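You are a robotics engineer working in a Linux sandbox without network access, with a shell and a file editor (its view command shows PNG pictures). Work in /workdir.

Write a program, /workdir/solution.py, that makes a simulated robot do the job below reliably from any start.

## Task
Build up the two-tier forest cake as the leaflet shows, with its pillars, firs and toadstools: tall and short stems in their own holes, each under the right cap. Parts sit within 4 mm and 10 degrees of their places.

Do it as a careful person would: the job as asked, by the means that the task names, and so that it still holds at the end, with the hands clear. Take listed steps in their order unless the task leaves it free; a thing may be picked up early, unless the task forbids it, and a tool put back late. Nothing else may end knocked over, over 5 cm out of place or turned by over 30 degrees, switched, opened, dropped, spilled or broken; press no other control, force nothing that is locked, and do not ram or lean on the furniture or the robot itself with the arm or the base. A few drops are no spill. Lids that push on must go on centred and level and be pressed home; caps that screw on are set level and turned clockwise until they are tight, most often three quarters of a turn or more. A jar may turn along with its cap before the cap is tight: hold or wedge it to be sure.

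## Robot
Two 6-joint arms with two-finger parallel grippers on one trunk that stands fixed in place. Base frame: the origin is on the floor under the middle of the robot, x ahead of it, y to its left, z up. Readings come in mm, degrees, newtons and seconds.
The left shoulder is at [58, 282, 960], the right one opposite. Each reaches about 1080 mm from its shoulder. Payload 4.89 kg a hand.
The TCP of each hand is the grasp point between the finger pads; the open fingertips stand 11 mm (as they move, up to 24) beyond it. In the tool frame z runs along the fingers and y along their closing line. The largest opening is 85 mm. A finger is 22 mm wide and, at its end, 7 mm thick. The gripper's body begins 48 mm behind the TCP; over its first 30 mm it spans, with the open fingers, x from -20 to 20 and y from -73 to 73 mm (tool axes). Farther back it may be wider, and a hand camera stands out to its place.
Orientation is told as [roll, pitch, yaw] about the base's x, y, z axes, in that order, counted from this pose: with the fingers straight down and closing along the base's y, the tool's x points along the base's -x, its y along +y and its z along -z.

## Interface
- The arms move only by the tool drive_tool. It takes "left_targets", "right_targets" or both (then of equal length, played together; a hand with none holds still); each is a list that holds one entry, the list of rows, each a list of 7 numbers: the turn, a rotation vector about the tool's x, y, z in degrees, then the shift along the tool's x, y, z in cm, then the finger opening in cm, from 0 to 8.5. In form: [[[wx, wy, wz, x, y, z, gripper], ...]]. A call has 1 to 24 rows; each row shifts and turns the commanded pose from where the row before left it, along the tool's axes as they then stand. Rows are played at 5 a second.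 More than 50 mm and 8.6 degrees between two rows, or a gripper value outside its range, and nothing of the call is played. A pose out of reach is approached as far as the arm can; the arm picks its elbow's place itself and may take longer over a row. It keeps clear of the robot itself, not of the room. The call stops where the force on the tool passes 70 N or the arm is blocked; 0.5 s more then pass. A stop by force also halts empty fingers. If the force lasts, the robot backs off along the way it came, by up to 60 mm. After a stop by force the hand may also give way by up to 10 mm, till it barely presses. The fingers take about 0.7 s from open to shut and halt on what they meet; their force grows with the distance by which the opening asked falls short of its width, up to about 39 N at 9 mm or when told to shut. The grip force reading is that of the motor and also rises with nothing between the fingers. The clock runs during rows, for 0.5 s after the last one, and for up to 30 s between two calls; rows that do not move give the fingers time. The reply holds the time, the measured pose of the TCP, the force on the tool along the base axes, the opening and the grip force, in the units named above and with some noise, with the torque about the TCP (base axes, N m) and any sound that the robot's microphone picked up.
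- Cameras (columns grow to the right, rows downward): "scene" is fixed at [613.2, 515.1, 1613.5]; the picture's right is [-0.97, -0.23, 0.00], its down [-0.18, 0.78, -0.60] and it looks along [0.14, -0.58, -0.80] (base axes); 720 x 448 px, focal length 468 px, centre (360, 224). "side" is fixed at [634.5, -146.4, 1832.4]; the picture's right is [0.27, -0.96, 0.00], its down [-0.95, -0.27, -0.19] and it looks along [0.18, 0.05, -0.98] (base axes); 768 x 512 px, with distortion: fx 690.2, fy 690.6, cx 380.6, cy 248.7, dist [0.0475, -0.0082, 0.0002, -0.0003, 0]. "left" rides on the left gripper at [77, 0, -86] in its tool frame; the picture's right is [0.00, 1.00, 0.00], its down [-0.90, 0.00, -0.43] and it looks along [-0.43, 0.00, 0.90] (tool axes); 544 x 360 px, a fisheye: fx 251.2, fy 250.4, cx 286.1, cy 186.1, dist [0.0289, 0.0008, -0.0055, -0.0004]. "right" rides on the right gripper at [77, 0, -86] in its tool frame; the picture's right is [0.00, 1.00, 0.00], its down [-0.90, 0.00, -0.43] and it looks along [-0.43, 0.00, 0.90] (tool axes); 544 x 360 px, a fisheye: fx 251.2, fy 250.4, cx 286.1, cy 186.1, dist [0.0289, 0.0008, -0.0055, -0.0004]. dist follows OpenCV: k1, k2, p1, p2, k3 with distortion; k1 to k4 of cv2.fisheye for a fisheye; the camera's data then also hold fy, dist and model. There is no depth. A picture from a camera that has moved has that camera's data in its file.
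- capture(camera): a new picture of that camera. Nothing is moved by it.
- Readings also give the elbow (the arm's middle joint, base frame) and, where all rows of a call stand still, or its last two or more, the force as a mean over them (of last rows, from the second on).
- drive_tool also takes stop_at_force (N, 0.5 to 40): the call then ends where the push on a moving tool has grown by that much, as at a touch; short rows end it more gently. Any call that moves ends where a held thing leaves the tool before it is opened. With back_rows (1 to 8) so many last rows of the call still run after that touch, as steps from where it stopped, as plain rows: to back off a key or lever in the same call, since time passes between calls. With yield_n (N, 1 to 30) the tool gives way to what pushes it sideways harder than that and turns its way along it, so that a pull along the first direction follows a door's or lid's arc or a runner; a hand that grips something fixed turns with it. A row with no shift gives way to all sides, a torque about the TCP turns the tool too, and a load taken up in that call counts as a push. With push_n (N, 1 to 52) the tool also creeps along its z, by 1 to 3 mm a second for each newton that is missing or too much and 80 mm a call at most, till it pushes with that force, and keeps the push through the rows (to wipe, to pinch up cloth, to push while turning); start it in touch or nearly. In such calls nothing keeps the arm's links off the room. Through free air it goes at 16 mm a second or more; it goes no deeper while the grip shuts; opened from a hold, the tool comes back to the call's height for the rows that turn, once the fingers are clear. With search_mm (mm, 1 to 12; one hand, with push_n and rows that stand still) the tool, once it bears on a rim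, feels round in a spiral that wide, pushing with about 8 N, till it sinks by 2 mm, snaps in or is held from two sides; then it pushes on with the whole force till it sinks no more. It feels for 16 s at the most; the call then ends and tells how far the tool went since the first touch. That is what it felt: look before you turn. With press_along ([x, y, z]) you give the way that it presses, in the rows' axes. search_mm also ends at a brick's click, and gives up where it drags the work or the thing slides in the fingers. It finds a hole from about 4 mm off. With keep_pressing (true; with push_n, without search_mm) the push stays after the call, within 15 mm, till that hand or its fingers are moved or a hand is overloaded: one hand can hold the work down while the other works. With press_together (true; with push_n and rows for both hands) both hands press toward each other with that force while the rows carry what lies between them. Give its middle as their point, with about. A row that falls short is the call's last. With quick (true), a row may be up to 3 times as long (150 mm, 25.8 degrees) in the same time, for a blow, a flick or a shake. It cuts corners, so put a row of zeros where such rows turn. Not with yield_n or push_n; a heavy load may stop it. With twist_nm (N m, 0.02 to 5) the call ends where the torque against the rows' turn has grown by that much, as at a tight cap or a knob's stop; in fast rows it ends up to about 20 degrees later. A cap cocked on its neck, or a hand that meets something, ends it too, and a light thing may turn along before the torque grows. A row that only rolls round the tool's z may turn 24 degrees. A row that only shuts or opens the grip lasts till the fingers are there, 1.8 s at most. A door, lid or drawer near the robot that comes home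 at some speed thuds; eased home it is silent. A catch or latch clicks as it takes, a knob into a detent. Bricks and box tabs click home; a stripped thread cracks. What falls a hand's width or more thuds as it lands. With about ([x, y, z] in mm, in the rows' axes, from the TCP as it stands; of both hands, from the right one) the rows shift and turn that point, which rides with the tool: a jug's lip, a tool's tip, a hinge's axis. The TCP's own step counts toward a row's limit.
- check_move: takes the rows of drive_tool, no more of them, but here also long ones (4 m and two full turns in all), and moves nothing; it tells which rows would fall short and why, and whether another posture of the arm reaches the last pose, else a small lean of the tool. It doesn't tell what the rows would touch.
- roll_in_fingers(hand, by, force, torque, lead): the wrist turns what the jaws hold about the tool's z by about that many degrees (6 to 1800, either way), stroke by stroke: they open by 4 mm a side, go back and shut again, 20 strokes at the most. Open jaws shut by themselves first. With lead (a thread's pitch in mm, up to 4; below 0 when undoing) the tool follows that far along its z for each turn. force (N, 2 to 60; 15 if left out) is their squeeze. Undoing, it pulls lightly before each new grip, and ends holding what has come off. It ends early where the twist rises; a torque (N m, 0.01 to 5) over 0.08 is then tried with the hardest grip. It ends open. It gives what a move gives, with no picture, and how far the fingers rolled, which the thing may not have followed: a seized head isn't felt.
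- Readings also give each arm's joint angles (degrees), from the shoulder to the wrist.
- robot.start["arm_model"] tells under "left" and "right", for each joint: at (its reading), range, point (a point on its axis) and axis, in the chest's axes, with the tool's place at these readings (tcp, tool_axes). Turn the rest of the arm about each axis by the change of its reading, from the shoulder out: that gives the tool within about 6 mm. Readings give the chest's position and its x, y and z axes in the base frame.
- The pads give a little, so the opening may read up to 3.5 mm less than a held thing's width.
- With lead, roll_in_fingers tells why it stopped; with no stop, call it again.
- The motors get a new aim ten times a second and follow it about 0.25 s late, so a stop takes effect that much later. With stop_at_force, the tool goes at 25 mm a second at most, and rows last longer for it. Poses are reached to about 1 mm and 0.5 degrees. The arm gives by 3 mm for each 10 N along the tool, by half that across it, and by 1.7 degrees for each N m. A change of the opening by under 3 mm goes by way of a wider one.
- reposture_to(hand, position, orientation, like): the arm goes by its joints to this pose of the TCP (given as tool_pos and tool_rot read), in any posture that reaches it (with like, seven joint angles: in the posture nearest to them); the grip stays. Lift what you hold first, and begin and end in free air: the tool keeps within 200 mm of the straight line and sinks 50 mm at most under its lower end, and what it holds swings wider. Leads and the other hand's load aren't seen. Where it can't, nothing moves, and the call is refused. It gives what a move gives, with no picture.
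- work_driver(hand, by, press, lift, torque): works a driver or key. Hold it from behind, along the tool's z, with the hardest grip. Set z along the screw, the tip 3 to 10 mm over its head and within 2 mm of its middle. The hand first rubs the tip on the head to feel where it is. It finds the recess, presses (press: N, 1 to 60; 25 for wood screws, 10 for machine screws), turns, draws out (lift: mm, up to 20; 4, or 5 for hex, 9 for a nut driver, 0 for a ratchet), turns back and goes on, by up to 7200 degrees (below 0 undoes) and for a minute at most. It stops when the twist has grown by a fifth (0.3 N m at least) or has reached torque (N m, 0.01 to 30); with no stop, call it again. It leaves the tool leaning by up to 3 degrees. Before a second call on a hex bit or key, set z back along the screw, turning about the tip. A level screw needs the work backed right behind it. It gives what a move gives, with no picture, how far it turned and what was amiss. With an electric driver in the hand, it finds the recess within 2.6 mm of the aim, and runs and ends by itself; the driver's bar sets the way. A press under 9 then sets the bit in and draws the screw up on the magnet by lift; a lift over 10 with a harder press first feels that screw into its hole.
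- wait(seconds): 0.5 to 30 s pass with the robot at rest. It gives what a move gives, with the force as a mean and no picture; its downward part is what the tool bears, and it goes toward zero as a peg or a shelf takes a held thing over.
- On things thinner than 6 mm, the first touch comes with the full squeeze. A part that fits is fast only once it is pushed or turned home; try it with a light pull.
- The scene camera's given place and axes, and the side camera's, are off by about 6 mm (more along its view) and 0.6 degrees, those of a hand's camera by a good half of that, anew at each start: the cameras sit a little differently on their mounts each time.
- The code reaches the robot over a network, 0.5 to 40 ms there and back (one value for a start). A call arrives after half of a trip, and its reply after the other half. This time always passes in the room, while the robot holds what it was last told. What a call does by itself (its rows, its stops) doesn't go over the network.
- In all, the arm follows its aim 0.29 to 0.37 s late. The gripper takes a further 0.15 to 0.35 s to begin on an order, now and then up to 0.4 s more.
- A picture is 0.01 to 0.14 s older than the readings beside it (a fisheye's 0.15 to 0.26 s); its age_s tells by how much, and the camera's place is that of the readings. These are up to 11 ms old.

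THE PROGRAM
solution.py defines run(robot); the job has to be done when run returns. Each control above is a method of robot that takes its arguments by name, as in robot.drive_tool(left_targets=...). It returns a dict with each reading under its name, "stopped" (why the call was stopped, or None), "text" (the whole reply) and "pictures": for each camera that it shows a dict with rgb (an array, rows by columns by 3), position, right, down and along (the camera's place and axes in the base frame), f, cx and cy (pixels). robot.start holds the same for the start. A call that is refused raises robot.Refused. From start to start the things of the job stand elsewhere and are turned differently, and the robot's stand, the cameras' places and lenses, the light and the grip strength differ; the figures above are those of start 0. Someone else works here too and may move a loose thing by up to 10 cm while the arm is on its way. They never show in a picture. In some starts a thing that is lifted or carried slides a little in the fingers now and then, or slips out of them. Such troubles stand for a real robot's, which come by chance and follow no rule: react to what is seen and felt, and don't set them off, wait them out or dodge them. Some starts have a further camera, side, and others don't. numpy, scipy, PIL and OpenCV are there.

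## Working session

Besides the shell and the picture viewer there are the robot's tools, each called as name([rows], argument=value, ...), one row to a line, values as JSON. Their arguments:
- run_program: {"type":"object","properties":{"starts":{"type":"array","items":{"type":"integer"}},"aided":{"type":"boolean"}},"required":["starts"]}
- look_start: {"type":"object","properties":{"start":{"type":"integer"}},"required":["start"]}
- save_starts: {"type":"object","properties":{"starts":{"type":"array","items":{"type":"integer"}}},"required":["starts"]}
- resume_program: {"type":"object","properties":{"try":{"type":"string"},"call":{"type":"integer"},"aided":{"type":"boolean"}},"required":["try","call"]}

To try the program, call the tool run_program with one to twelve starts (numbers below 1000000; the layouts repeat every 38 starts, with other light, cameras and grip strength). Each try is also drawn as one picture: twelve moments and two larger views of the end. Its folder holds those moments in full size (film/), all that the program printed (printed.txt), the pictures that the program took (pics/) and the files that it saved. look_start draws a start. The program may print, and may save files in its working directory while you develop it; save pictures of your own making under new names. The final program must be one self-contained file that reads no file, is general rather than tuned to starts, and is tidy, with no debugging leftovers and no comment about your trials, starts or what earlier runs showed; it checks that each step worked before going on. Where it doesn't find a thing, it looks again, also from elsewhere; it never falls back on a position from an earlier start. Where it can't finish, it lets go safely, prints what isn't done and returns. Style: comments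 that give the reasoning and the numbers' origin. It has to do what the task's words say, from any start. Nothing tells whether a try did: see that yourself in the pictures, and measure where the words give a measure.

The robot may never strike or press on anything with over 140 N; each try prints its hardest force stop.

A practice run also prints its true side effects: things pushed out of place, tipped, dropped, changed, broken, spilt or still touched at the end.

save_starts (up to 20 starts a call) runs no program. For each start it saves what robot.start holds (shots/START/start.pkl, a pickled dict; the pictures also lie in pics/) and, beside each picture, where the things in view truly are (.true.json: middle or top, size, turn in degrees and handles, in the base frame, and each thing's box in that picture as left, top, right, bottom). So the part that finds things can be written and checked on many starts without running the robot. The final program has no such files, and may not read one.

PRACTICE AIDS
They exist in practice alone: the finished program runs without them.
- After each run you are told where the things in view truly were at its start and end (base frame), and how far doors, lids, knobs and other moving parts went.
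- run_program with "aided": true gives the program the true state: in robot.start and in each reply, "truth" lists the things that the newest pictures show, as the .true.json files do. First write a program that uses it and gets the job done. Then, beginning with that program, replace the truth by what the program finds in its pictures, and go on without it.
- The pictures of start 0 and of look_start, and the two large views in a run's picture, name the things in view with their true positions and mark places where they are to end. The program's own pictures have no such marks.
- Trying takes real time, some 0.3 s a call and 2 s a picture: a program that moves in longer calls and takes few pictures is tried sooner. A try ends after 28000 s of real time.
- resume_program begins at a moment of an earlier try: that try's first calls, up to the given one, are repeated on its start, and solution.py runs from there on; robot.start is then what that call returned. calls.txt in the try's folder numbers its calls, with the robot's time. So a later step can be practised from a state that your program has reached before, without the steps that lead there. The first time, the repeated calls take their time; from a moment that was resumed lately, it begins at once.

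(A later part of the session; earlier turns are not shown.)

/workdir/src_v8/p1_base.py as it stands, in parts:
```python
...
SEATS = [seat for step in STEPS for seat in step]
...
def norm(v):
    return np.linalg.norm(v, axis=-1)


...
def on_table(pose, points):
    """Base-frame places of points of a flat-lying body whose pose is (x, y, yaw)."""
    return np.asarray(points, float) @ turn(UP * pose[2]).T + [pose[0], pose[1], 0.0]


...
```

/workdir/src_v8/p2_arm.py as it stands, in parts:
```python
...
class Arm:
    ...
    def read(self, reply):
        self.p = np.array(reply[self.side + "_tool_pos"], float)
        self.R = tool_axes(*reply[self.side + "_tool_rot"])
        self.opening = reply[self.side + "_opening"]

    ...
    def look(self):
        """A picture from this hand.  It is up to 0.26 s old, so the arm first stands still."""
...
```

run_program(starts=[288,290,291,292,293,297,300,301,302,316])

```text
start 288: the program ran to its end; ended at 1433 s after 963 calls; force stops 0; side effects: none; picture: runs/035_start288/film.png
truly, at the start (base frame, mm): forest cake middle [813.0, -135.0, 780.0], turned -90.0 degrees; cake pillar middle [963.0, 222.0, 801.0], turned -100.0 degrees; cake pillar middle [954.0, 173.0, 801.0], turned -100.0 degrees; cake pillar middle [946.0, 123.0, 801.0], turned -100.0 degrees; cake pillar middle [938.0, 74.0, 801.0], turned -100.0 degrees; small cake tier middle [909.0, -433.0, 791.0], turned 88.0 degrees; tall toadstool stem middle [856.0, 190.0, 788.0], turned -100.0 degrees; red toadstool cap middle [743.0, -362.0, 758.0], turned -69.0 degrees; short toadstool stem middle [738.0, 310.0, 761.0], turned 180.0 degrees; yellow toadstool cap middle [703.0, -446.0, 759.0], turned -69.0 degrees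; short toadstool stem middle [790.0, 99.0, 777.0], turned -100.0 degrees; brown toadstool cap middle [789.0, -481.0, 758.0], turned -69.0 degrees; tall toadstool stem middle [815.0, 61.0, 772.0], turned -128.0 degrees; yellow toadstool cap middle [743.0, -525.0, 759.0], turned -134.0 degrees; short toadstool stem middle [798.0, 149.0, 777.0], turned -100.0 degrees; brown toadstool cap middle [659.0, -400.0, 758.0], turned 169.0 degrees
truly, at the end (base frame, mm): forest cake middle [813.0, -135.0, 780.0], turned -90.0 degrees; cake pillar middle [815.0, -164.0, 815.0], turned -121.0 degrees; cake pillar middle [872.0, -107.0, 815.0], turned -122.0 degrees; cake pillar middle [815.0, -107.0, 815.0], turned -152.0 degrees; cake pillar middle [871.0, -163.0, 815.0], turned -85.0 degrees; small cake tier middle [843.0, -135.0, 912.0], turned 90.0 degrees; tall toadstool stem middle [779.0, -61.0, 841.0], turned -122.0 degrees; red toadstool cap middle [842.0, -135.0, 965.0], turned -93.0 degrees; short toadstool stem middle [714.0, -53.0, 765.0], turned 29.0 degrees; yellow toadstool cap middle [780.0, -208.0, 877.0], turned -23.0 degrees; short toadstool stem middle [738.0, -165.0, 830.0], turned -78.0 degrees; brown toadstool cap middle [738.0, -164.0, 853.0], turned -16.0 degrees; tall toadstool stem middle [780.0, -209.0, 841.0], turned -120.0 degrees; yellow toadstool cap middle [737.0, -104.0, 854.0], turned -134.0 degrees; short toadstool stem middle [737.0, -105.0, 830.0], turned 138.0 degrees; brown toadstool cap middle [714.0, -53.0, 788.0], turned 117.0 degrees
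The cake is built.

start 290: the program ran to its end; ended at 1325 s after 922 calls; force stops 0; side effects: none; picture: runs/035_start290/film.png
truly, at the start (base frame, mm): forest cake middle [805.0, -144.0, 780.0], turned -94.0 degrees; cake pillar middle [825.0, 220.0, 801.0], turned -88.0 degrees; cake pillar middle [827.0, 170.0, 801.0], turned -88.0 degrees; cake pillar middle [829.0, 120.0, 801.0], turned -88.0 degrees; cake pillar middle [831.0, 70.0, 801.0], turned -88.0 degrees; small cake tier middle [874.0, -400.0, 791.0], turned -94.0 degrees; tall toadstool stem middle [727.0, 167.0, 788.0], turned -88.0 degrees; red toadstool cap middle [744.0, -354.0, 758.0], turned -91.0 degrees; short toadstool stem middle [714.0, 280.0, 761.0], turned 44.0 degrees; yellow toadstool cap middle [676.0, -417.0, 759.0], turned -91.0 degrees; short toadstool stem middle [681.0, 65.0, 777.0], turned -88.0 degrees; brown toadstool cap middle [743.0, -482.0, 758.0], turned -91.0 degrees; tall toadstool stem middle [731.0, 67.0, 788.0], turned -88.0 degrees; yellow toadstool cap middle [848.0, -500.0, 751.0], turned 11.0 degrees; short toadstool stem middle [679.0, 115.0, 777.0], turned -88.0 degrees; brown toadstool cap middle [676.0, -353.0, 758.0], turned -91.0 degrees
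truly, at the end (base frame, mm): forest cake middle [805.0, -144.0, 780.0], turned -94.0 degrees; cake pillar middle [866.0, -119.0, 815.0], turned -118.0 degrees; cake pillar middle [809.0, -115.0, 815.0], turned -103.0 degrees; cake pillar middle [805.0, -171.0, 815.0], turned -110.0 degrees; cake pillar middle [862.0, -176.0, 815.0], turned -126.0 degrees; small cake tier middle [836.0, -145.0, 912.0], turned -94.0 degrees; tall toadstool stem middle [778.0, -67.0, 841.0], turned -111.0 degrees; red toadstool cap middle [778.0, -68.0, 876.0], turned -45.0 degrees; short toadstool stem middle [713.0, -55.0, 765.0], turned -84.0 degrees; yellow toadstool cap middle [733.0, -108.0, 854.0], turned -136.0 degrees; short toadstool stem middle [728.0, -169.0, 830.0], turned -88.0 degrees; brown toadstool cap middle [713.0, -55.0, 788.0], turned -46.0 degrees; tall toadstool stem middle [767.0, -215.0, 841.0], turned -81.0 degrees; yellow toadstool cap middle [767.0, -215.0, 877.0], turned 10.0 degrees; short toadstool stem middle [733.0, -108.0, 830.0], turned -133.0 degrees; brown toadstool cap middle [728.0, -170.0, 853.0], turned -75.0 degrees
Trouble: the right arm did not get to its goal: stopped in row 7 (right hand): the held thing left the tool; the commanded pose is now the measured one
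Trouble: the red has slipped out of the fingers
The cake is built.

start 291: the program ran to its end; ended at 1333 s after 912 calls; force stops 0; side effects: none; picture: runs/035_start291/film.png
truly, at the start (base frame, mm): forest cake middle [815.0, 12.0, 780.0], turned -89.0 degrees; cake pillar middle [812.0, 386.0, 801.0], turned -82.0 degrees; cake pillar middle [820.0, 337.0, 801.0], turned -82.0 degrees; cake pillar middle [827.0, 287.0, 801.0], turned -82.0 degrees; cake pillar middle [834.0, 238.0, 801.0], turned -82.0 degrees; small cake tier middle [923.0, -231.0, 791.0], turned -91.0 degrees; tall toadstool stem middle [721.0, 322.0, 788.0], turned -82.0 degrees; red toadstool cap middle [788.0, -266.0, 758.0], turned -102.0 degrees; short toadstool stem middle [761.0, 453.0, 761.0], turned 149.0 degrees; yellow toadstool cap middle [708.0, -315.0, 759.0], turned -102.0 degrees; short toadstool stem middle [649.0, 216.0, 761.0], turned -30.0 degrees; brown toadstool cap middle [761.0, -391.0, 758.0], turned -102.0 degrees; tall toadstool stem middle [735.0, 223.0, 788.0], turned -82.0 degrees; yellow toadstool cap middle [695.0, -377.0, 759.0], turned -102.0 degrees; short toadstool stem middle [624.0, 248.0, 747.0], turned 112.0 degrees; brown toadstool cap middle [695.0, -245.0, 758.0], turned 41.0 degrees
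truly, at the end (base frame, mm): forest cake middle [815.0, 12.0, 780.0], turned -89.0 degrees; cake pillar middle [817.0, -16.0, 815.0], turned -82.0 degrees; cake pillar middle [872.0, 41.0, 815.0], turned -84.0 degrees; cake pillar middle [817.0, 40.0, 815.0], turned -88.0 degrees; cake pillar middle [872.0, -15.0, 815.0], turned -142.0 degrees; small cake tier middle [845.0, 12.0, 912.0], turned -88.0 degrees; tall toadstool stem middle [781.0, 86.0, 841.0], turned -103.0 degrees; red toadstool cap middle [846.0, 13.0, 965.0], turned -87.0 degrees; short toadstool stem middle [740.0, 42.0, 830.0], turned 126.0 degrees; yellow toadstool cap middle [783.0, -62.0, 877.0], turned -50.0 degrees; short toadstool stem middle [716.0, 94.0, 765.0], turned -71.0 degrees; brown toadstool cap middle [741.0, -19.0, 853.0], turned -49.0 degrees; tall toadstool stem middle [782.0, -62.0, 841.0], turned -179.0 degrees; yellow toadstool cap middle [740.0, 43.0, 854.0], turned -147.0 degrees; short toadstool stem middle [740.0, -19.0, 830.0], turned -157.0 degrees; brown toadstool cap middle [717.0, 94.0, 788.0], turned 41.0 degrees
Trouble: the fingers shut to 8.0 mm on a short
The cake is built.

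start 292: the program ran to its end; ended at 1392 s after 956 calls; force stops 0; side effects: none; picture: runs/035_start292/film.png
truly, at the start (base frame, mm): forest cake middle [813.0, -185.0, 780.0], turned -90.0 degrees; cake pillar middle [898.0, 180.0, 801.0], turned -90.0 degrees; cake pillar middle [898.0, 130.0, 801.0], turned -90.0 degrees; cake pillar middle [898.0, 80.0, 801.0], turned -90.0 degrees; cake pillar middle [898.0, 30.0, 801.0], turned -90.0 degrees; small cake tier middle [875.0, -492.0, 791.0], turned -114.0 degrees; tall toadstool stem middle [798.0, 130.0, 788.0], turned -90.0 degrees; red toadstool cap middle [736.0, -410.0, 758.0], turned 122.0 degrees; short toadstool stem middle [783.0, 228.0, 761.0], turned 25.0 degrees; yellow toadstool cap middle [667.0, -501.0, 759.0], turned -89.0 degrees; short toadstool stem middle [767.0, -21.0, 747.0], turned 175.0 degrees; brown toadstool cap middle [736.0, -564.0, 758.0], turned -89.0 degrees; tall toadstool stem middle [798.0, 30.0, 788.0], turned -90.0 degrees; yellow toadstool cap middle [662.0, -552.0, 759.0], turned 150.0 degrees; short toadstool stem middle [693.0, 63.0, 747.0], turned -89.0 degrees; brown toadstool cap middle [665.0, -437.0, 758.0], turned -89.0 degrees
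truly, at the end (base frame, mm): forest cake middle [813.0, -185.0, 780.0], turned -90.0 degrees; cake pillar middle [814.0, -158.0, 815.0], turned -128.0 degrees; cake pillar middle [871.0, -157.0, 815.0], turned -173.0 degrees; cake pillar middle [815.0, -213.0, 815.0], turned -90.0 degrees; cake pillar middle [871.0, -214.0, 815.0], turned -135.0 degrees; small cake tier middle [843.0, -186.0, 912.0], turned -90.0 degrees; tall toadstool stem middle [780.0, -112.0, 841.0], turned -121.0 degrees; red toadstool cap middle [843.0, -186.0, 965.0], turned 173.0 degrees; short toadstool stem middle [714.0, -103.0, 765.0], turned 62.0 degrees; yellow toadstool cap middle [738.0, -155.0, 854.0], turned -29.0 degrees; short toadstool stem middle [737.0, -215.0, 830.0], turned -2.0 degrees; brown toadstool cap middle [715.0, -103.0, 788.0], turned -43.0 degrees; tall toadstool stem middle [779.0, -259.0, 841.0], turned -88.0 degrees; yellow toadstool cap middle [779.0, -259.0, 877.0], turned -158.0 degrees; short toadstool stem middle [738.0, -155.0, 830.0], turned -61.0 degrees; brown toadstool cap middle [737.0, -215.0, 853.0], turned -105.0 degrees
Trouble: a short is no longer where it was
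The cake is built.

start 293: the program ran to its end; ended at 1272 s after 877 calls; force stops 0; side effects: none; picture: runs/035_start293/film.png
truly, at the start (base frame, mm): forest cake middle [854.0, -38.0, 780.0], turned -92.0 degrees; cake pillar middle [844.0, 309.0, 801.0], turned -101.0 degrees; cake pillar middle [835.0, 259.0, 801.0], turned -101.0 degrees; cake pillar middle [826.0, 210.0, 801.0], turned -101.0 degrees; cake pillar middle [816.0, 161.0, 801.0], turned -101.0 degrees; small cake tier middle [930.0, -294.0, 791.0], turned -70.0 degrees; tall toadstool stem middle [737.0, 278.0, 788.0], turned -101.0 degrees; red toadstool cap middle [737.0, -295.0, 758.0], turned -74.0 degrees; short toadstool stem middle [739.0, 422.0, 761.0], turned 39.0 degrees; yellow toadstool cap middle [688.0, -375.0, 759.0], turned -74.0 degrees; short toadstool stem middle [669.0, 189.0, 777.0], turned -101.0 degrees; brown toadstool cap middle [771.0, -418.0, 758.0], turned -74.0 degrees; tall toadstool stem middle [718.0, 180.0, 788.0], turned -101.0 degrees; yellow toadstool cap middle [706.0, -437.0, 759.0], turned -74.0 degrees; short toadstool stem middle [678.0, 238.0, 777.0], turned -101.0 degrees; brown toadstool cap middle [671.0, -314.0, 758.0], turned -74.0 degrees
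truly, at the end (base frame, mm): forest cake middle [854.0, -38.0, 780.0], turned -92.0 degrees; cake pillar middle [854.0, -66.0, 815.0], turned -109.0 degrees; cake pillar middle [912.0, -11.0, 815.0], turned -79.0 degrees; cake pillar middle [857.0, -9.0, 815.0], turned -146.0 degrees; cake pillar middle [911.0, -67.0, 815.0], turned 177.0 degrees; small cake tier middle [884.0, -39.0, 912.0], turned -92.0 degrees; tall toadstool stem middle [823.0, 36.0, 841.0], turned -161.0 degrees; red toadstool cap middle [822.0, 36.0, 876.0], turned -64.0 degrees; short toadstool stem middle [759.0, 47.0, 765.0], turned -109.0 degrees; yellow toadstool cap middle [819.0, -111.0, 877.0], turned -14.0 degrees; short toadstool stem middle [779.0, -66.0, 830.0], turned -116.0 degrees; brown toadstool cap middle [759.0, 47.0, 788.0], turned -60.0 degrees; tall toadstool stem middle [818.0, -111.0, 841.0], turned -92.0 degrees; yellow toadstool cap middle [781.0, -5.0, 854.0], turned -97.0 degrees; short toadstool stem middle [780.0, -5.0, 830.0], turned -61.0 degrees; brown toadstool cap middle [779.0, -66.0, 853.0], turned -14.0 degrees
The cake is built.

start 297: the program ran to its end; ended at 1336 s after 926 calls; force stops 0; side effects: none; picture: runs/035_start297/film.png
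truly, at the start (base frame, mm): forest cake middle [813.0, -85.0, 780.0], turned -90.0 degrees; cake pillar middle [938.0, 282.0, 801.0], turned -91.0 degrees; cake pillar middle [938.0, 232.0, 801.0], turned -91.0 degrees; cake pillar middle [937.0, 182.0, 801.0], turned -91.0 degrees; cake pillar middle [937.0, 132.0, 801.0], turned -91.0 degrees; small cake tier middle [952.0, -361.0, 791.0], turned -115.0 degrees; tall toadstool stem middle [838.0, 233.0, 788.0], turned -91.0 degrees; red toadstool cap middle [803.0, -298.0, 758.0], turned -96.0 degrees; short toadstool stem middle [778.0, 343.0, 761.0], turned -151.0 degrees; yellow toadstool cap middle [729.0, -355.0, 759.0], turned -96.0 degrees; short toadstool stem middle [777.0, 88.0, 761.0], turned -106.0 degrees; brown toadstool cap middle [791.0, -426.0, 758.0], turned -96.0 degrees; tall toadstool stem middle [837.0, 133.0, 788.0], turned -91.0 degrees; yellow toadstool cap middle [723.0, -419.0, 759.0], turned -96.0 degrees; short toadstool stem middle [787.0, 184.0, 777.0], turned -91.0 degrees; brown toadstool cap middle [735.0, -292.0, 758.0], turned -96.0 degrees
truly, at the end (base frame, mm): forest cake middle [813.0, -85.0, 780.0], turned -90.0 degrees; cake pillar middle [872.0, -113.0, 815.0], turned -121.0 degrees; cake pillar middle [871.0, -57.0, 815.0], turned -99.0 degrees; cake pillar middle [815.0, -57.0, 815.0], turned -128.0 degrees; cake pillar middle [815.0, -113.0, 815.0], turned 171.0 degrees; small cake tier middle [843.0, -85.0, 912.0], turned -91.0 degrees; tall toadstool stem middle [780.0, -12.0, 841.0], turned -128.0 degrees; red toadstool cap middle [843.0, -85.0, 965.0], turned -124.0 degrees; short toadstool stem middle [715.0, -3.0, 765.0], turned 119.0 degrees; yellow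 toadstool cap middle [780.0, -159.0, 877.0], turned -101.0 degrees; short toadstool stem middle [738.0, -115.0, 830.0], turned -135.0 degrees; brown toadstool cap middle [715.0, -4.0, 788.0], turned -43.0 degrees; tall toadstool stem middle [780.0, -159.0, 841.0], turned -68.0 degrees; yellow toadstool cap middle [738.0, -56.0, 854.0], turned -18.0 degrees; short toadstool stem middle [738.0, -56.0, 830.0], turned -142.0 degrees; brown toadstool cap middle [738.0, -115.0, 853.0], turned -67.0 degrees
Trouble: the fingers shut to 0.0 mm on a red
The cake is built.

start 300: the program ran to its end; ended at 1397 s after 892 calls; force stops 0; side effects: none; picture: runs/035_start300/film.png
truly, at the start (base frame, mm): forest cake middle [826.0, -93.0, 780.0], turned -98.0 degrees; cake pillar middle [955.0, 275.0, 801.0], turned -104.0 degrees; cake pillar middle [943.0, 227.0, 801.0], turned -104.0 degrees; cake pillar middle [931.0, 178.0, 801.0], turned -104.0 degrees; cake pillar middle [919.0, 130.0, 801.0], turned -104.0 degrees; small cake tier middle [904.0, -366.0, 791.0], turned -118.0 degrees; tall toadstool stem middle [846.0, 251.0, 788.0], turned -104.0 degrees; red toadstool cap middle [731.0, -322.0, 758.0], turned -78.0 degrees; short toadstool stem middle [709.0, 292.0, 761.0], turned 100.0 degrees; yellow toadstool cap middle [678.0, -398.0, 759.0], turned -78.0 degrees; short toadstool stem middle [718.0, 172.0, 747.0], turned -92.0 degrees; brown toadstool cap middle [757.0, -447.0, 758.0], turned -78.0 degrees; tall toadstool stem middle [784.0, 95.0, 748.0], turned 1.0 degrees; yellow toadstool cap middle [707.0, -496.0, 757.0], turned -1.0 degrees; short toadstool stem middle [786.0, 215.0, 777.0], turned -104.0 degrees; brown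 toadstool cap middle [665.0, -336.0, 758.0], turned -78.0 degrees
truly, at the end (base frame, mm): forest cake middle [826.0, -93.0, 780.0], turned -98.0 degrees; cake pillar middle [879.0, -128.0, 815.0], turned -119.0 degrees; cake pillar middle [825.0, -121.0, 815.0], turned -135.0 degrees; cake pillar middle [831.0, -65.0, 815.0], turned -149.0 degrees; cake pillar middle [888.0, -73.0, 815.0], turned -164.0 degrees; small cake tier middle [856.0, -97.0, 912.0], turned -98.0 degrees; tall toadstool stem middle [803.0, -16.0, 841.0], turned -164.0 degrees; red toadstool cap middle [856.0, -96.0, 965.0], turned -109.0 degrees; short toadstool stem middle [739.0, 1.0, 765.0], turned -45.0 degrees; yellow toadstool cap middle [783.0, -162.0, 877.0], turned -93.0 degrees; short toadstool stem middle [748.0, -114.0, 830.0], turned 62.0 degrees; brown toadstool cap middle [748.0, -114.0, 853.0], turned -47.0 degrees; tall toadstool stem middle [783.0, -162.0, 841.0], turned 55.0 degrees; yellow toadstool cap middle [756.0, -52.0, 854.0], turned 93.0 degrees; short toadstool stem middle [756.0, -53.0, 830.0], turned -156.0 degrees; brown toadstool cap middle [740.0, 0.0, 788.0], turned -48.0 degrees
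The cake is built.

start 301: the program ran to its end; ended at 1437 s after 981 calls; force stops 0; side effects: none; picture: runs/035_start301/film.png
truly, at the start (base frame, mm): forest cake middle [844.0, -109.0, 780.0], turned -90.0 degrees; cake pillar middle [816.0, 265.0, 801.0], turned -87.0 degrees; cake pillar middle [819.0, 216.0, 801.0], turned -87.0 degrees; cake pillar middle [821.0, 166.0, 801.0], turned -87.0 degrees; cake pillar middle [824.0, 116.0, 801.0], turned -87.0 degrees; small cake tier middle [878.0, -345.0, 791.0], turned -82.0 degrees; tall toadstool stem middle [719.0, 211.0, 788.0], turned -87.0 degrees; red toadstool cap middle [735.0, -312.0, 758.0], turned -86.0 degrees; short toadstool stem middle [740.0, 351.0, 761.0], turned -129.0 degrees; yellow toadstool cap middle [672.0, -381.0, 759.0], turned -86.0 degrees; short toadstool stem middle [638.0, 117.0, 761.0], turned -88.0 degrees; brown toadstool cap middle [745.0, -440.0, 758.0], turned -86.0 degrees; tall toadstool stem middle [707.0, 44.0, 748.0], turned -162.0 degrees; yellow toadstool cap middle [663.0, -492.0, 755.0], turned 75.0 degrees; short toadstool stem middle [671.0, 158.0, 777.0], turned -87.0 degrees; brown toadstool cap middle [667.0, -317.0, 758.0], turned -86.0 degrees
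truly, at the end (base frame, mm): forest cake middle [844.0, -109.0, 780.0], turned -90.0 degrees; cake pillar middle [846.0, -137.0, 815.0], turned -109.0 degrees; cake pillar middle [846.0, -80.0, 815.0], turned -103.0 degrees; cake pillar middle [902.0, -81.0, 815.0], turned -178.0 degrees; cake pillar middle [903.0, -137.0, 815.0], turned -117.0 degrees; small cake tier middle [875.0, -108.0, 912.0], turned -91.0 degrees; tall toadstool stem middle [812.0, -35.0, 841.0], turned -124.0 degrees; red toadstool cap middle [875.0, -108.0, 965.0], turned -123.0 degrees; short toadstool stem middle [770.0, -79.0, 830.0], turned -95.0 degrees; yellow toadstool cap middle [770.0, -79.0, 854.0], turned -2.0 degrees; short toadstool stem middle [747.0, -27.0, 765.0], turned -127.0 degrees; brown toadstool cap middle [747.0, -27.0, 788.0], turned -51.0 degrees; tall toadstool stem middle [811.0, -183.0, 841.0], turned -140.0 degrees; yellow toadstool cap middle [811.0, -183.0, 877.0], turned 98.0 degrees; short toadstool stem middle [770.0, -139.0, 830.0], turned -26.0 degrees; brown toadstool cap middle [770.0, -139.0, 853.0], turned -132.0 degrees
Trouble: the yellow lies otherwise than it seemed, and needs another grip
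The cake is built.

start 302: the program ran to its end; ended at 1306 s after 858 calls; force stops 0; side effects: none; picture: runs/035_start302/film.png
truly, at the start (base frame, mm): forest cake middle [852.0, -16.0, 780.0], turned -91.0 degrees; cake pillar middle [946.0, 331.0, 801.0], turned -90.0 degrees; cake pillar middle [946.0, 281.0, 801.0], turned -90.0 degrees; cake pillar middle [946.0, 231.0, 801.0], turned -90.0 degrees; cake pillar middle [946.0, 181.0, 801.0], turned -90.0 degrees; small cake tier middle [947.0, -317.0, 791.0], turned -102.0 degrees; tall toadstool stem middle [846.0, 281.0, 788.0], turned -90.0 degrees; red toadstool cap middle [823.0, -229.0, 758.0], turned -88.0 degrees; short toadstool stem middle [757.0, 387.0, 761.0], turned 44.0 degrees; yellow toadstool cap middle [756.0, -295.0, 759.0], turned -88.0 degrees; short toadstool stem middle [796.0, 181.0, 777.0], turned -90.0 degrees; brown toadstool cap middle [826.0, -357.0, 758.0], turned -88.0 degrees; tall toadstool stem middle [846.0, 181.0, 788.0], turned -90.0 degrees; yellow toadstool cap middle [879.0, -447.0, 751.0], turned -24.0 degrees; short toadstool stem middle [796.0, 231.0, 777.0], turned -90.0 degrees; brown toadstool cap middle [735.0, -222.0, 758.0], turned -53.0 degrees
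truly, at the end (base frame, mm): forest cake middle [852.0, -16.0, 780.0], turned -91.0 degrees; cake pillar middle [853.0, -44.0, 815.0], turned -90.0 degrees; cake pillar middle [909.0, 11.0, 815.0], turned -90.0 degrees; cake pillar middle [854.0, 12.0, 815.0], turned -112.0 degrees; cake pillar middle [909.0, -45.0, 815.0], turned -150.0 degrees; small cake tier middle [882.0, -17.0, 912.0], turned -89.0 degrees; tall toadstool stem middle [819.0, 59.0, 841.0], turned -128.0 degrees; red toadstool cap middle [818.0, 59.0, 876.0], turned -103.0 degrees; short toadstool stem middle [754.0, 68.0, 765.0], turned -61.0 degrees; yellow toadstool cap middle [776.0, 16.0, 854.0], turned 15.0 degrees; short toadstool stem middle [776.0, -45.0, 830.0], turned -127.0 degrees; brown toadstool cap middle [776.0, -45.0, 853.0], turned -36.0 degrees; tall toadstool stem middle [818.0, -89.0, 841.0], turned -90.0 degrees; yellow toadstool cap middle [818.0, -89.0, 877.0], turned -10.0 degrees; short toadstool stem middle [776.0, 16.0, 830.0], turned -128.0 degrees; brown toadstool cap middle [754.0, 68.0, 788.0], turned -52.0 degrees
The cake is built.

start 316: the program ran to its end; ended at 1320 s after 889 calls; force stops 0; side effects: none; picture: runs/035_start316/film.png
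truly, at the start (base frame, mm): forest cake middle [816.0, -200.0, 780.0], turned -89.0 degrees; cake pillar middle [898.0, 180.0, 801.0], turned -90.0 degrees; cake pillar middle [898.0, 130.0, 801.0], turned -90.0 degrees; cake pillar middle [898.0, 80.0, 801.0], turned -90.0 degrees; cake pillar middle [898.0, 30.0, 801.0], turned -90.0 degrees; small cake tier middle [919.0, -480.0, 791.0], turned -98.0 degrees; tall toadstool stem middle [798.0, 130.0, 788.0], turned -90.0 degrees; red toadstool cap middle [775.0, -438.0, 758.0], turned -82.0 degrees; short toadstool stem middle [766.0, 235.0, 761.0], turned -63.0 degrees; yellow toadstool cap middle [717.0, -511.0, 759.0], turned -82.0 degrees; short toadstool stem middle [705.0, 5.0, 761.0], turned 4.0 degrees; brown toadstool cap middle [794.0, -564.0, 758.0], turned -82.0 degrees; tall toadstool stem middle [788.0, -4.0, 772.0], turned 10.0 degrees; yellow toadstool cap middle [726.0, -574.0, 759.0], turned -82.0 degrees; short toadstool stem middle [707.0, 68.0, 761.0], turned -77.0 degrees; brown toadstool cap middle [691.0, -441.0, 758.0], turned 62.0 degrees
truly, at the end (base frame, mm): forest cake middle [816.0, -200.0, 780.0], turned -89.0 degrees; cake pillar middle [817.0, -172.0, 815.0], turned -135.0 degrees; cake pillar middle [873.0, -170.0, 815.0], turned -165.0 degrees; cake pillar middle [875.0, -227.0, 815.0], turned -102.0 degrees; cake pillar middle [819.0, -228.0, 815.0], turned -67.0 degrees; small cake tier middle [847.0, -199.0, 912.0], turned -89.0 degrees; tall toadstool stem middle [782.0, -126.0, 841.0], turned -143.0 degrees; red toadstool cap middle [781.0, -125.0, 876.0], turned -35.0 degrees; short toadstool stem middle [717.0, -119.0, 765.0], turned -32.0 degrees; yellow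 toadstool cap middle [741.0, -172.0, 854.0], turned -117.0 degrees; short toadstool stem middle [741.0, -171.0, 830.0], turned -18.0 degrees; brown toadstool cap middle [743.0, -232.0, 853.0], turned -53.0 degrees; tall toadstool stem middle [785.0, -274.0, 841.0], turned 2.0 degrees; yellow toadstool cap middle [785.0, -274.0, 877.0], turned -35.0 degrees; short toadstool stem middle [742.0, -232.0, 830.0], turned -114.0 degrees; brown toadstool cap middle [717.0, -120.0, 788.0], turned 76.0 degrees
The cake is built.
```

```bash
cd /workdir && cmp solution.py final_v8.py && time timeout 560 python3 dev/audit.py 035 2>&1 | cut -c1-230
```

```text
288 [ 812.1 -135.   269.9] bro 0.7mm/0°/0.74 yel 1.0mm/1°/0.68 bro 0.8mm/1°/0.54 red 1.1mm/1°/0.54 yel 1.2mm/2°/0.74 fir 1.2mm/1°/0.47 fir 0.8mm/0°/0.47 fir 0.3mm/1°/0.43 fir 2.1mm/2°/0.39 tie 1.3mm/0°/0.58 red 1.5mm/1°/0.27
290 [ 805.1 -143.1  266.3] bro 0.8mm/0°/0.73 yel 1.4mm/1°/0.69 bro 1.4mm/2°/0.58 red 0.6mm/1°/0.60 yel 1.4mm/1°/0.70 fir 0.7mm/1°/0.50 fir 0.6mm/0°/0.50 fir 1.1mm/1°/0.29 fir 1.1mm/1°/0.49 tie 1.3mm/0°/0.54 red 1.3mm/2°/0.46
291 [814.7  12.8 270.2] bro 1.1mm/1°/0.73 yel 1.2mm/1°/0.71 bro 1.3mm/1°/0.58 red 1.1mm/1°/0.58 yel 0.8mm/0°/0.73 fir 0.9mm/1°/0.51 fir 1.0mm/0°/0.53 fir 0.3mm/1°/0.51 fir 1.2mm/1°/0.43 tie 1.5mm/0°/0.59 red 1.5mm/1°/0.45
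292 [ 812.5 -184.4  270. ] bro 1.3mm/1°/0.74 yel 1.1mm/1°/0.55 bro 1.2mm/1°/0.64 red 1.8mm/1°/0.53 yel 1.8mm/1°/0.59 fir 1.1mm/0°/0.52 fir 0.8mm/0°/0.55 fir 1.0mm/0°/0.44 fir 0.8mm/1°/0.54 tie 1.6mm/0°/0.57 red 2.0mm/1°/0.42
293 [854.4 -38.2 268.1] bro 0.6mm/1°/0.73 yel 1.5mm/1°/0.54 bro 1.3mm/1°/0.69 red 1.5mm/1°/0.52 yel 0.9mm/1°/0.60 fir 1.2mm/0°/0.51 fir 0.8mm/0°/0.54 fir 1.0mm/1°/0.45 fir 0.7mm/1°/0.49 tie 1.5mm/1°/0.56 red 1.5mm/1°/0.53
297 [812.7 -85.3 270. ] bro 0.9mm/1°/0.75 yel 1.6mm/1°/0.71 bro 1.0mm/1°/0.60 red 1.6mm/1°/0.50 yel 1.6mm/2°/0.71 fir 0.8mm/1°/0.51 fir 1.0mm/0°/0.51 fir 1.3mm/0°/0.48 fir 1.3mm/2°/0.40 tie 1.3mm/1°/0.55 red 1.2mm/1°/0.44
300 [826.  -92.7 262.3] bro 1.2mm/0°/0.72 yel 1.2mm/2°/0.72 bro 1.2mm/1°/0.64 red 1.0mm/1°/0.60 yel 1.5mm/0°/0.71 fir 0.8mm/1°/0.50 fir 1.0mm/1°/0.48 fir 1.7mm/2°/0.28 fir 0.9mm/1°/0.50 tie 1.4mm/0°/0.57 red 1.7mm/1°/0.51
301 [ 844.4 -108.8  270.2] bro 1.1mm/0°/0.74 yel 1.5mm/1°/0.52 bro 1.1mm/1°/0.71 red 1.4mm/0°/0.48 yel 0.4mm/1°/0.61 fir 1.3mm/1°/0.51 fir 0.7mm/1°/0.54 fir 1.1mm/1°/0.45 fir 1.4mm/0°/0.48 tie 1.5mm/0°/0.57 red 0.8mm/0°/0.51
302 [851.  -15.3 269.4] bro 0.5mm/1°/0.73 yel 1.5mm/0°/0.65 bro 0.7mm/1°/0.56 red 1.2mm/0°/0.48 yel 1.3mm/0°/0.74 fir 0.9mm/1°/0.48 fir 0.4mm/0°/0.54 fir 0.7mm/1°/0.51 fir 0.5mm/0°/0.52 tie 1.4mm/0°/0.56 red 1.6mm/1°/0.49
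316 [ 815.5 -199.4  271. ] bro 0.9mm/1°/0.72 yel 1.7mm/1°/0.51 bro 2.1mm/1°/0.70 red 0.8mm/1°/0.50 yel 1.2mm/1°/0.71 fir 1.0mm/1°/0.51 fir 0.9mm/0°/0.53 fir 0.8mm/1°/0.48 fir 1.1mm/1°/0.40 tie 2.3mm/1°/0.59 red 1.5mm/1°/0.35
real	0m23.493s
user	0m28.401s
sys	0m0.208s
```

View /workdir/v/a.png

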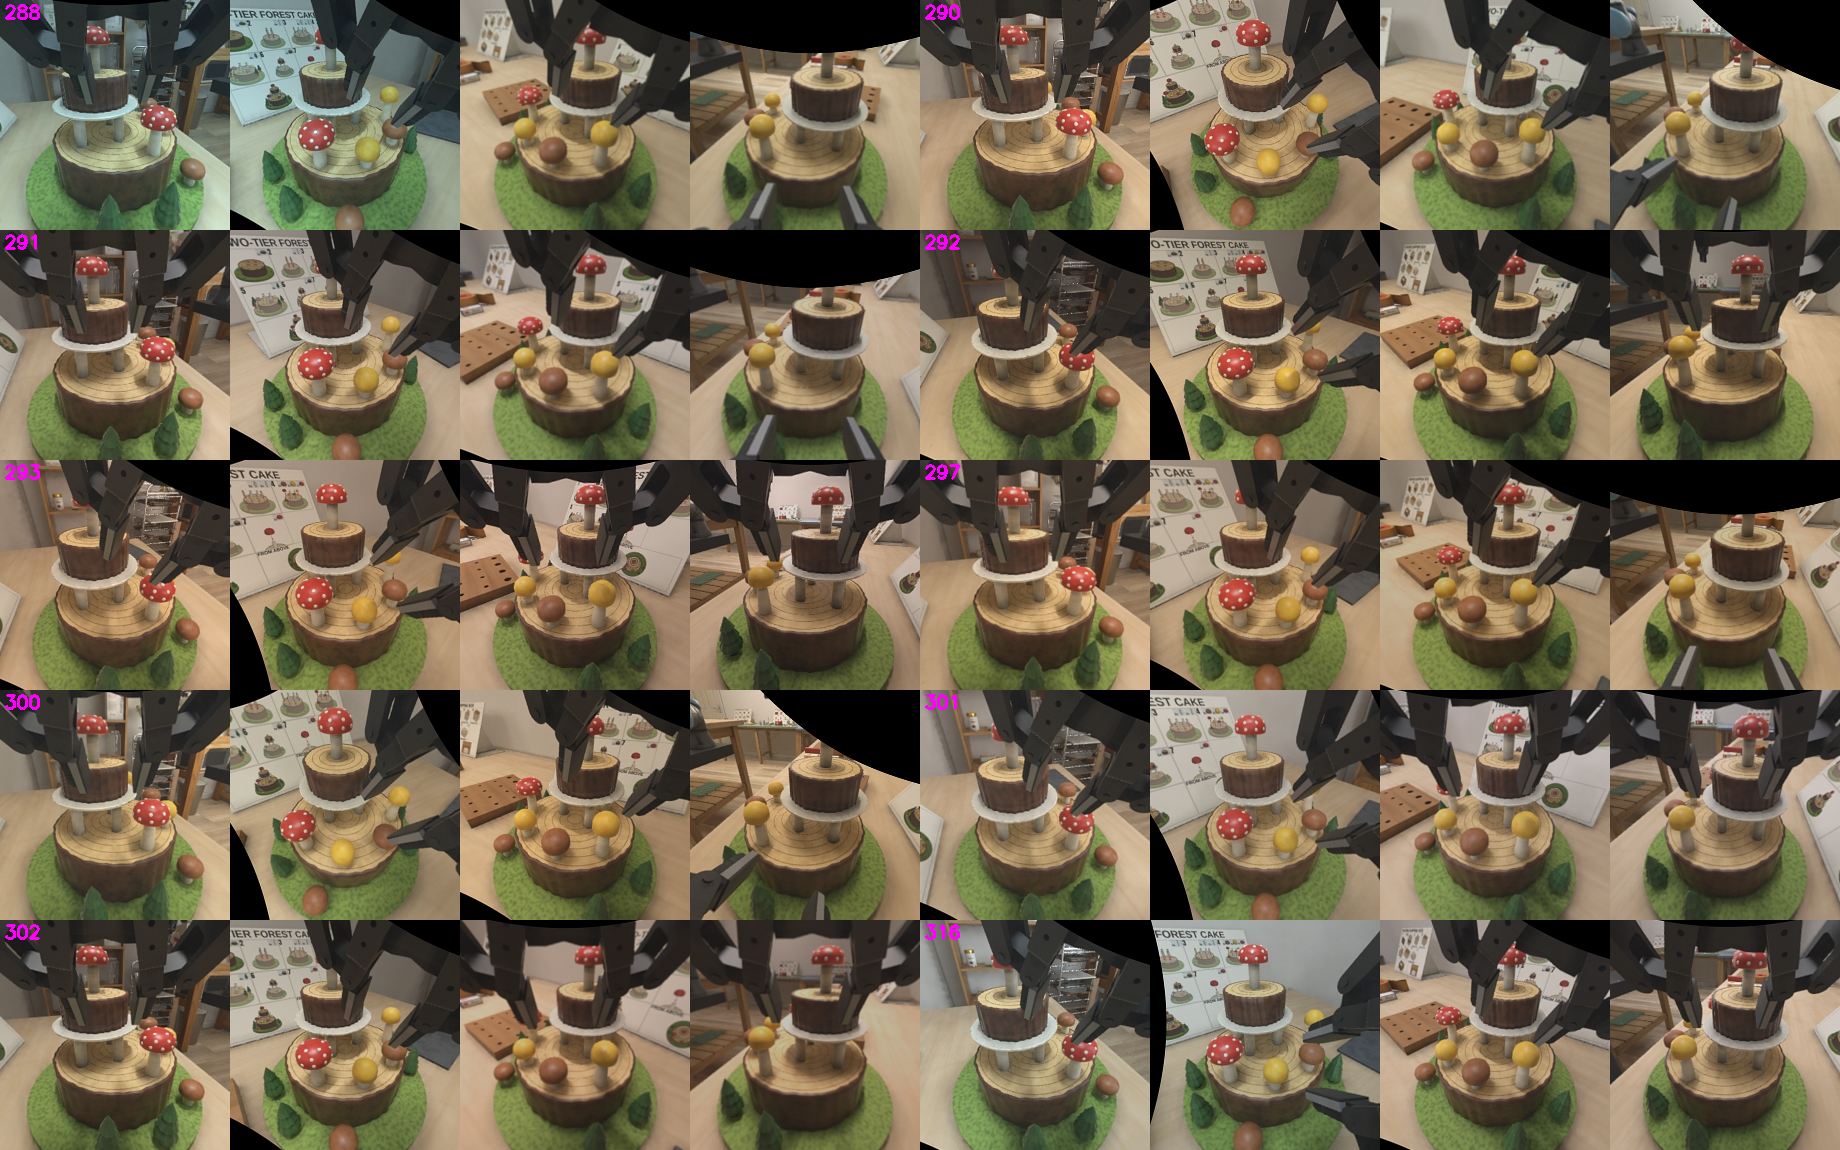

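```bash
cd /workdir && cat > dev/t.py <<'E'
exec(open('/workdir/dev/look.py').read())
T={288:((813,-135,-90),[(815,-164),(872,-107),(815,-107),(871,-163)],[(714,-53),(738,-165),(737,-105)],[(779,-61),(780,-209)]),
290:((805,-144,-94),[(866,-119),(809,-115),(805,-171),(862,-176)],[(713,-55),(728,-169),(733,-108)],[(778,-67),(767,-215)]),
291:((815,12,-89),[(817,-16),(872,41),(817,40),(872,-15)],[(740,42),(716,94),(740,-19)],[(781,86),(782,-62)]),
292:((813,-185,-90),[(814,-158),(871,-157),(815,-213),(871,-214)],[(714,-103),(737,-215),(738,-155)],[(780,-112),(779,-259)]),
293:((854,-38,-92),[(854,-66),(912,-11),(857,-9),(911,-67)],[(759,47),(779,-66),(780,-5)],[(823,36),(818,-111)]),
297:((813,-85,-90),[(872,-113),(871,-57),(815,-57),(815,-113)],[(715,-3),(738,-115),(738,-56)],[(780,-12),(780,-159)]),
300:((826,-93,-98),[(879,-128),(825,-121),(831,-65),(888,-73)],[(739,1),(748,-114),(756,-53)],[(803,-16),(783,-162)]),
301:((844,-109,-90),[(846,-137),(846,-80),(902,-81),(903,-137)],[(770,-79),(747,-27),(770,-139)],[(812,-35),(811,-183)]),
302:((852,-16,-91),[(853,-44),(909,11),(854,12),(909,-45)],[(754,68),(776,-45),(776,16)],[(819,59),(818,-89)]),
316:((816,-200,-89),[(817,-172),(873,-170),(875,-227),(819,-228)],[(717,-119),(741,-171),(742,-232)],[(782,-126),(785,-274)])}
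for s,(c,*L) in T.items():
    print(s,[(k,round(max(min(norm(on_table(np.array(c,float),seat.foot)[:2]-q) for q in P) for seat in SEATS if seat.kind==k),1).item()) for k,P in zip(('pillar','short','tall'),L)])
E
python3 dev/t.py; cat dev/audit.py | head -30; for s in 290 291 292 297 301; do echo $s $(ls runs/035_start$s | tr '\n' ' ') $(ls runs/035_start$s/pics/*.png | wc -l); done; head -5 runs/035_start297/calls.txt; ls runs/035_start297/pics | sed -n 1,14p | tr '\n' ' '
```

```text
288 [('pillar', 1.0), ('short', 1.0), ('tall', 1.1)]
290 [('pillar', 1.6), ('short', 0.9), ('tall', 1.1)]
291 [('pillar', 1.5), ('short', 1.5), ('tall', 1.5)]
292 [('pillar', 1.4), ('short', 1.0), ('tall', 1.1)]
293 [('pillar', 1.4), ('short', 1.2), ('tall', 1.3)]
297 [('pillar', 1.0), ('short', 1.3), ('tall', 1.0)]
300 [('pillar', 1.0), ('short', 1.8), ('tall', 1.1)]
301 [('pillar', 1.0), ('short', 1.2), ('tall', 0.9)]
302 [('pillar', 1.5), ('short', 1.5), ('tall', 1.4)]
316 [('pillar', 1.1), ('short', 0.7), ('tall', 0.9)]
# audit.py BATCH : for runs of the final file; fits every part in the last inspection's pictures, and draws them
import sys,glob,json,os
exec(open('/workdir/solution.py').read())
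np.set_printoptions(precision=1,suppress=True,linewidth=200)
def bright(im): return np.clip(im*(190/max(np.percentile(im,95),60)),0,255).astype(np.uint8)
class A:
    def __init__(s): s.mount=np.zeros(6)
def load(f):
    p=json.load(open(f[:-3]+'json'));p={k:np.array(v) if isinstance(v,list) else v for k,v in p.items()};p['rgb']=cv2.imread(f)[...,::-1].copy();return View(p)
rows=[]
for d in sorted(sum([glob.glob(f'/workdir/runs/{b}*') for b in sys.argv[1:]],[])):
    fs=sorted((f for f in glob.glob(d+'/pics/*.png') if '/000_' not in f),key=lambda f:int(os.path.basename(f).split('_')[0]))
    arms={'left':A(),'right':A()};side=lambda f:f.rsplit('_',1)[1][:-4]
    over=[load(f) for f in fs[:2]];[v.retint(table_tint(v)) for v in over]
    close=[(arms[side(f)],load(f)) for f in fs[2:6]+fs[11:15]]
    pose,_=match_holes([v for _,v in close[:2]+close[4:6]],CAKE_HOLES,np.append(find_cake(over),0),16,np.arange(0.,360,2))
    cake,_=calibrate(pose,close)
    views=[load(f) for f in fs[-4:]];[v.remount(arms[side(f)].mount) for v,f in zip(views,fs[-4:])]
    B=Bench();B.cake=cake
    def place(c): B.cake=c;B.built={s:Part(s.kind,on_table(c,s.foot)) for s in SEATS}
    def total(c):
        place(c);return np.mean([Match(B.built[s],views,B,[B.built[s]]).score for s in STEPS[2]+STEPS[5]])
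    if total(cake)<.2:   # it has been drawn nearer
        c=max((fit(Part('cake',[*(cake[:2]+35*heading(a)[:2]),TABLE]),views,Bench.__new__(type('N',(Bench,),{'hidden':lambda s,e,p,w=():np.zeros(len(p),bool)})),leeway(5,.3,.1)) for a in (140,160,180,200,220)),key=lambda p:p.score)
        cake=max((np.array([*c.foot[:2],cake[2]+y]) for y in np.arange(-25,25,.7)),key=total);print('  (drawn)')
    place(cake);out=[]
    for s in STEPS[2]+FIRS+STEPS[4]+STEPS[5]:
        g=B.built[s];p=fit(g,views,B,leeway(2.5,2.5,4));out.append((s.kind,norm(p.middle-g.middle),p.lean,p.score))
    print(d[-3:],cake,' '.join(f'{k[:3]} {e:.1f}mm/{l:.0f}°/{s:.2f}' for k,e,l,s in out))
    ims=[]
290 calls.txt film film.png pics printed.txt solution.py 160
291 calls.txt film film.png pics printed.txt solution.py 162
292 calls.txt film film.png pics printed.txt solution.py 168
297 calls.txt film film.png pics printed.txt solution.py 160
301 calls.txt film film.png pics printed.txt solution.py 173
1 2.9 s drive_tool
2 4.8 s drive_tool
3 5.6 s drive_tool
4 5.6 s capture
5 9.3 s drive_tool
000_left.json 000_left.png 000_right.json 000_right.png 000_scene.json 000_scene.png 000_side.json 000_side.png 005_left.json 005_left.png 010_right.json 010_right.png 015_left.json 015_left.png 
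```

```bash
cd /workdir && cmp solution.py final_v8.py && echo same; wc -l solution.py; ls; python3 -m py_compile solution.py && echo compiles
```

```text
same
2290 solution.py
dev
final_v7.py
final_v8.py
pics
runs
shots
solution.py
src
src_v1
src_v2
src_v3
src_v4
src_v5
src_v6
src_v7
src_v8
start0
v
compiles
```

```bash
cd /workdir && ls runs | tail -15; ls runs/$(ls runs | tail -1) | head -30; ls dev
```

```text
033_start243
033_start251
034_start229
034_start243
034_start251
035_start288
035_start290
035_start291
035_start292
035_start293
035_start297
035_start300
035_start301
035_start302
035_start316
calls.txt
film
film.png
pics
printed.txt
solution.py
L1
audit.py
ba.py
ba2.py
brief.sh
build.sh
capfit.py
common.py
data.py
e.py
ends.py
env.py
exp1.py
f278.py
fake.py
gcache.py
jumps.py
lib0.py
log.sh
look.py
mc.py
outline.py
prof.py
rec.py
resnap.py
samples.py
smoke.py
sub.py
survey0.py
t.py
t1.py
t2.py
t3.py
t4.py
t5.py
t6.py
t7.py
t_ph.py
t_push.py
t_push2.py
t_push3.py
t_reg.py
tmp.py
wall.py
x_flip.py
x_res.py
x_wall.py
x_wall2.py
```

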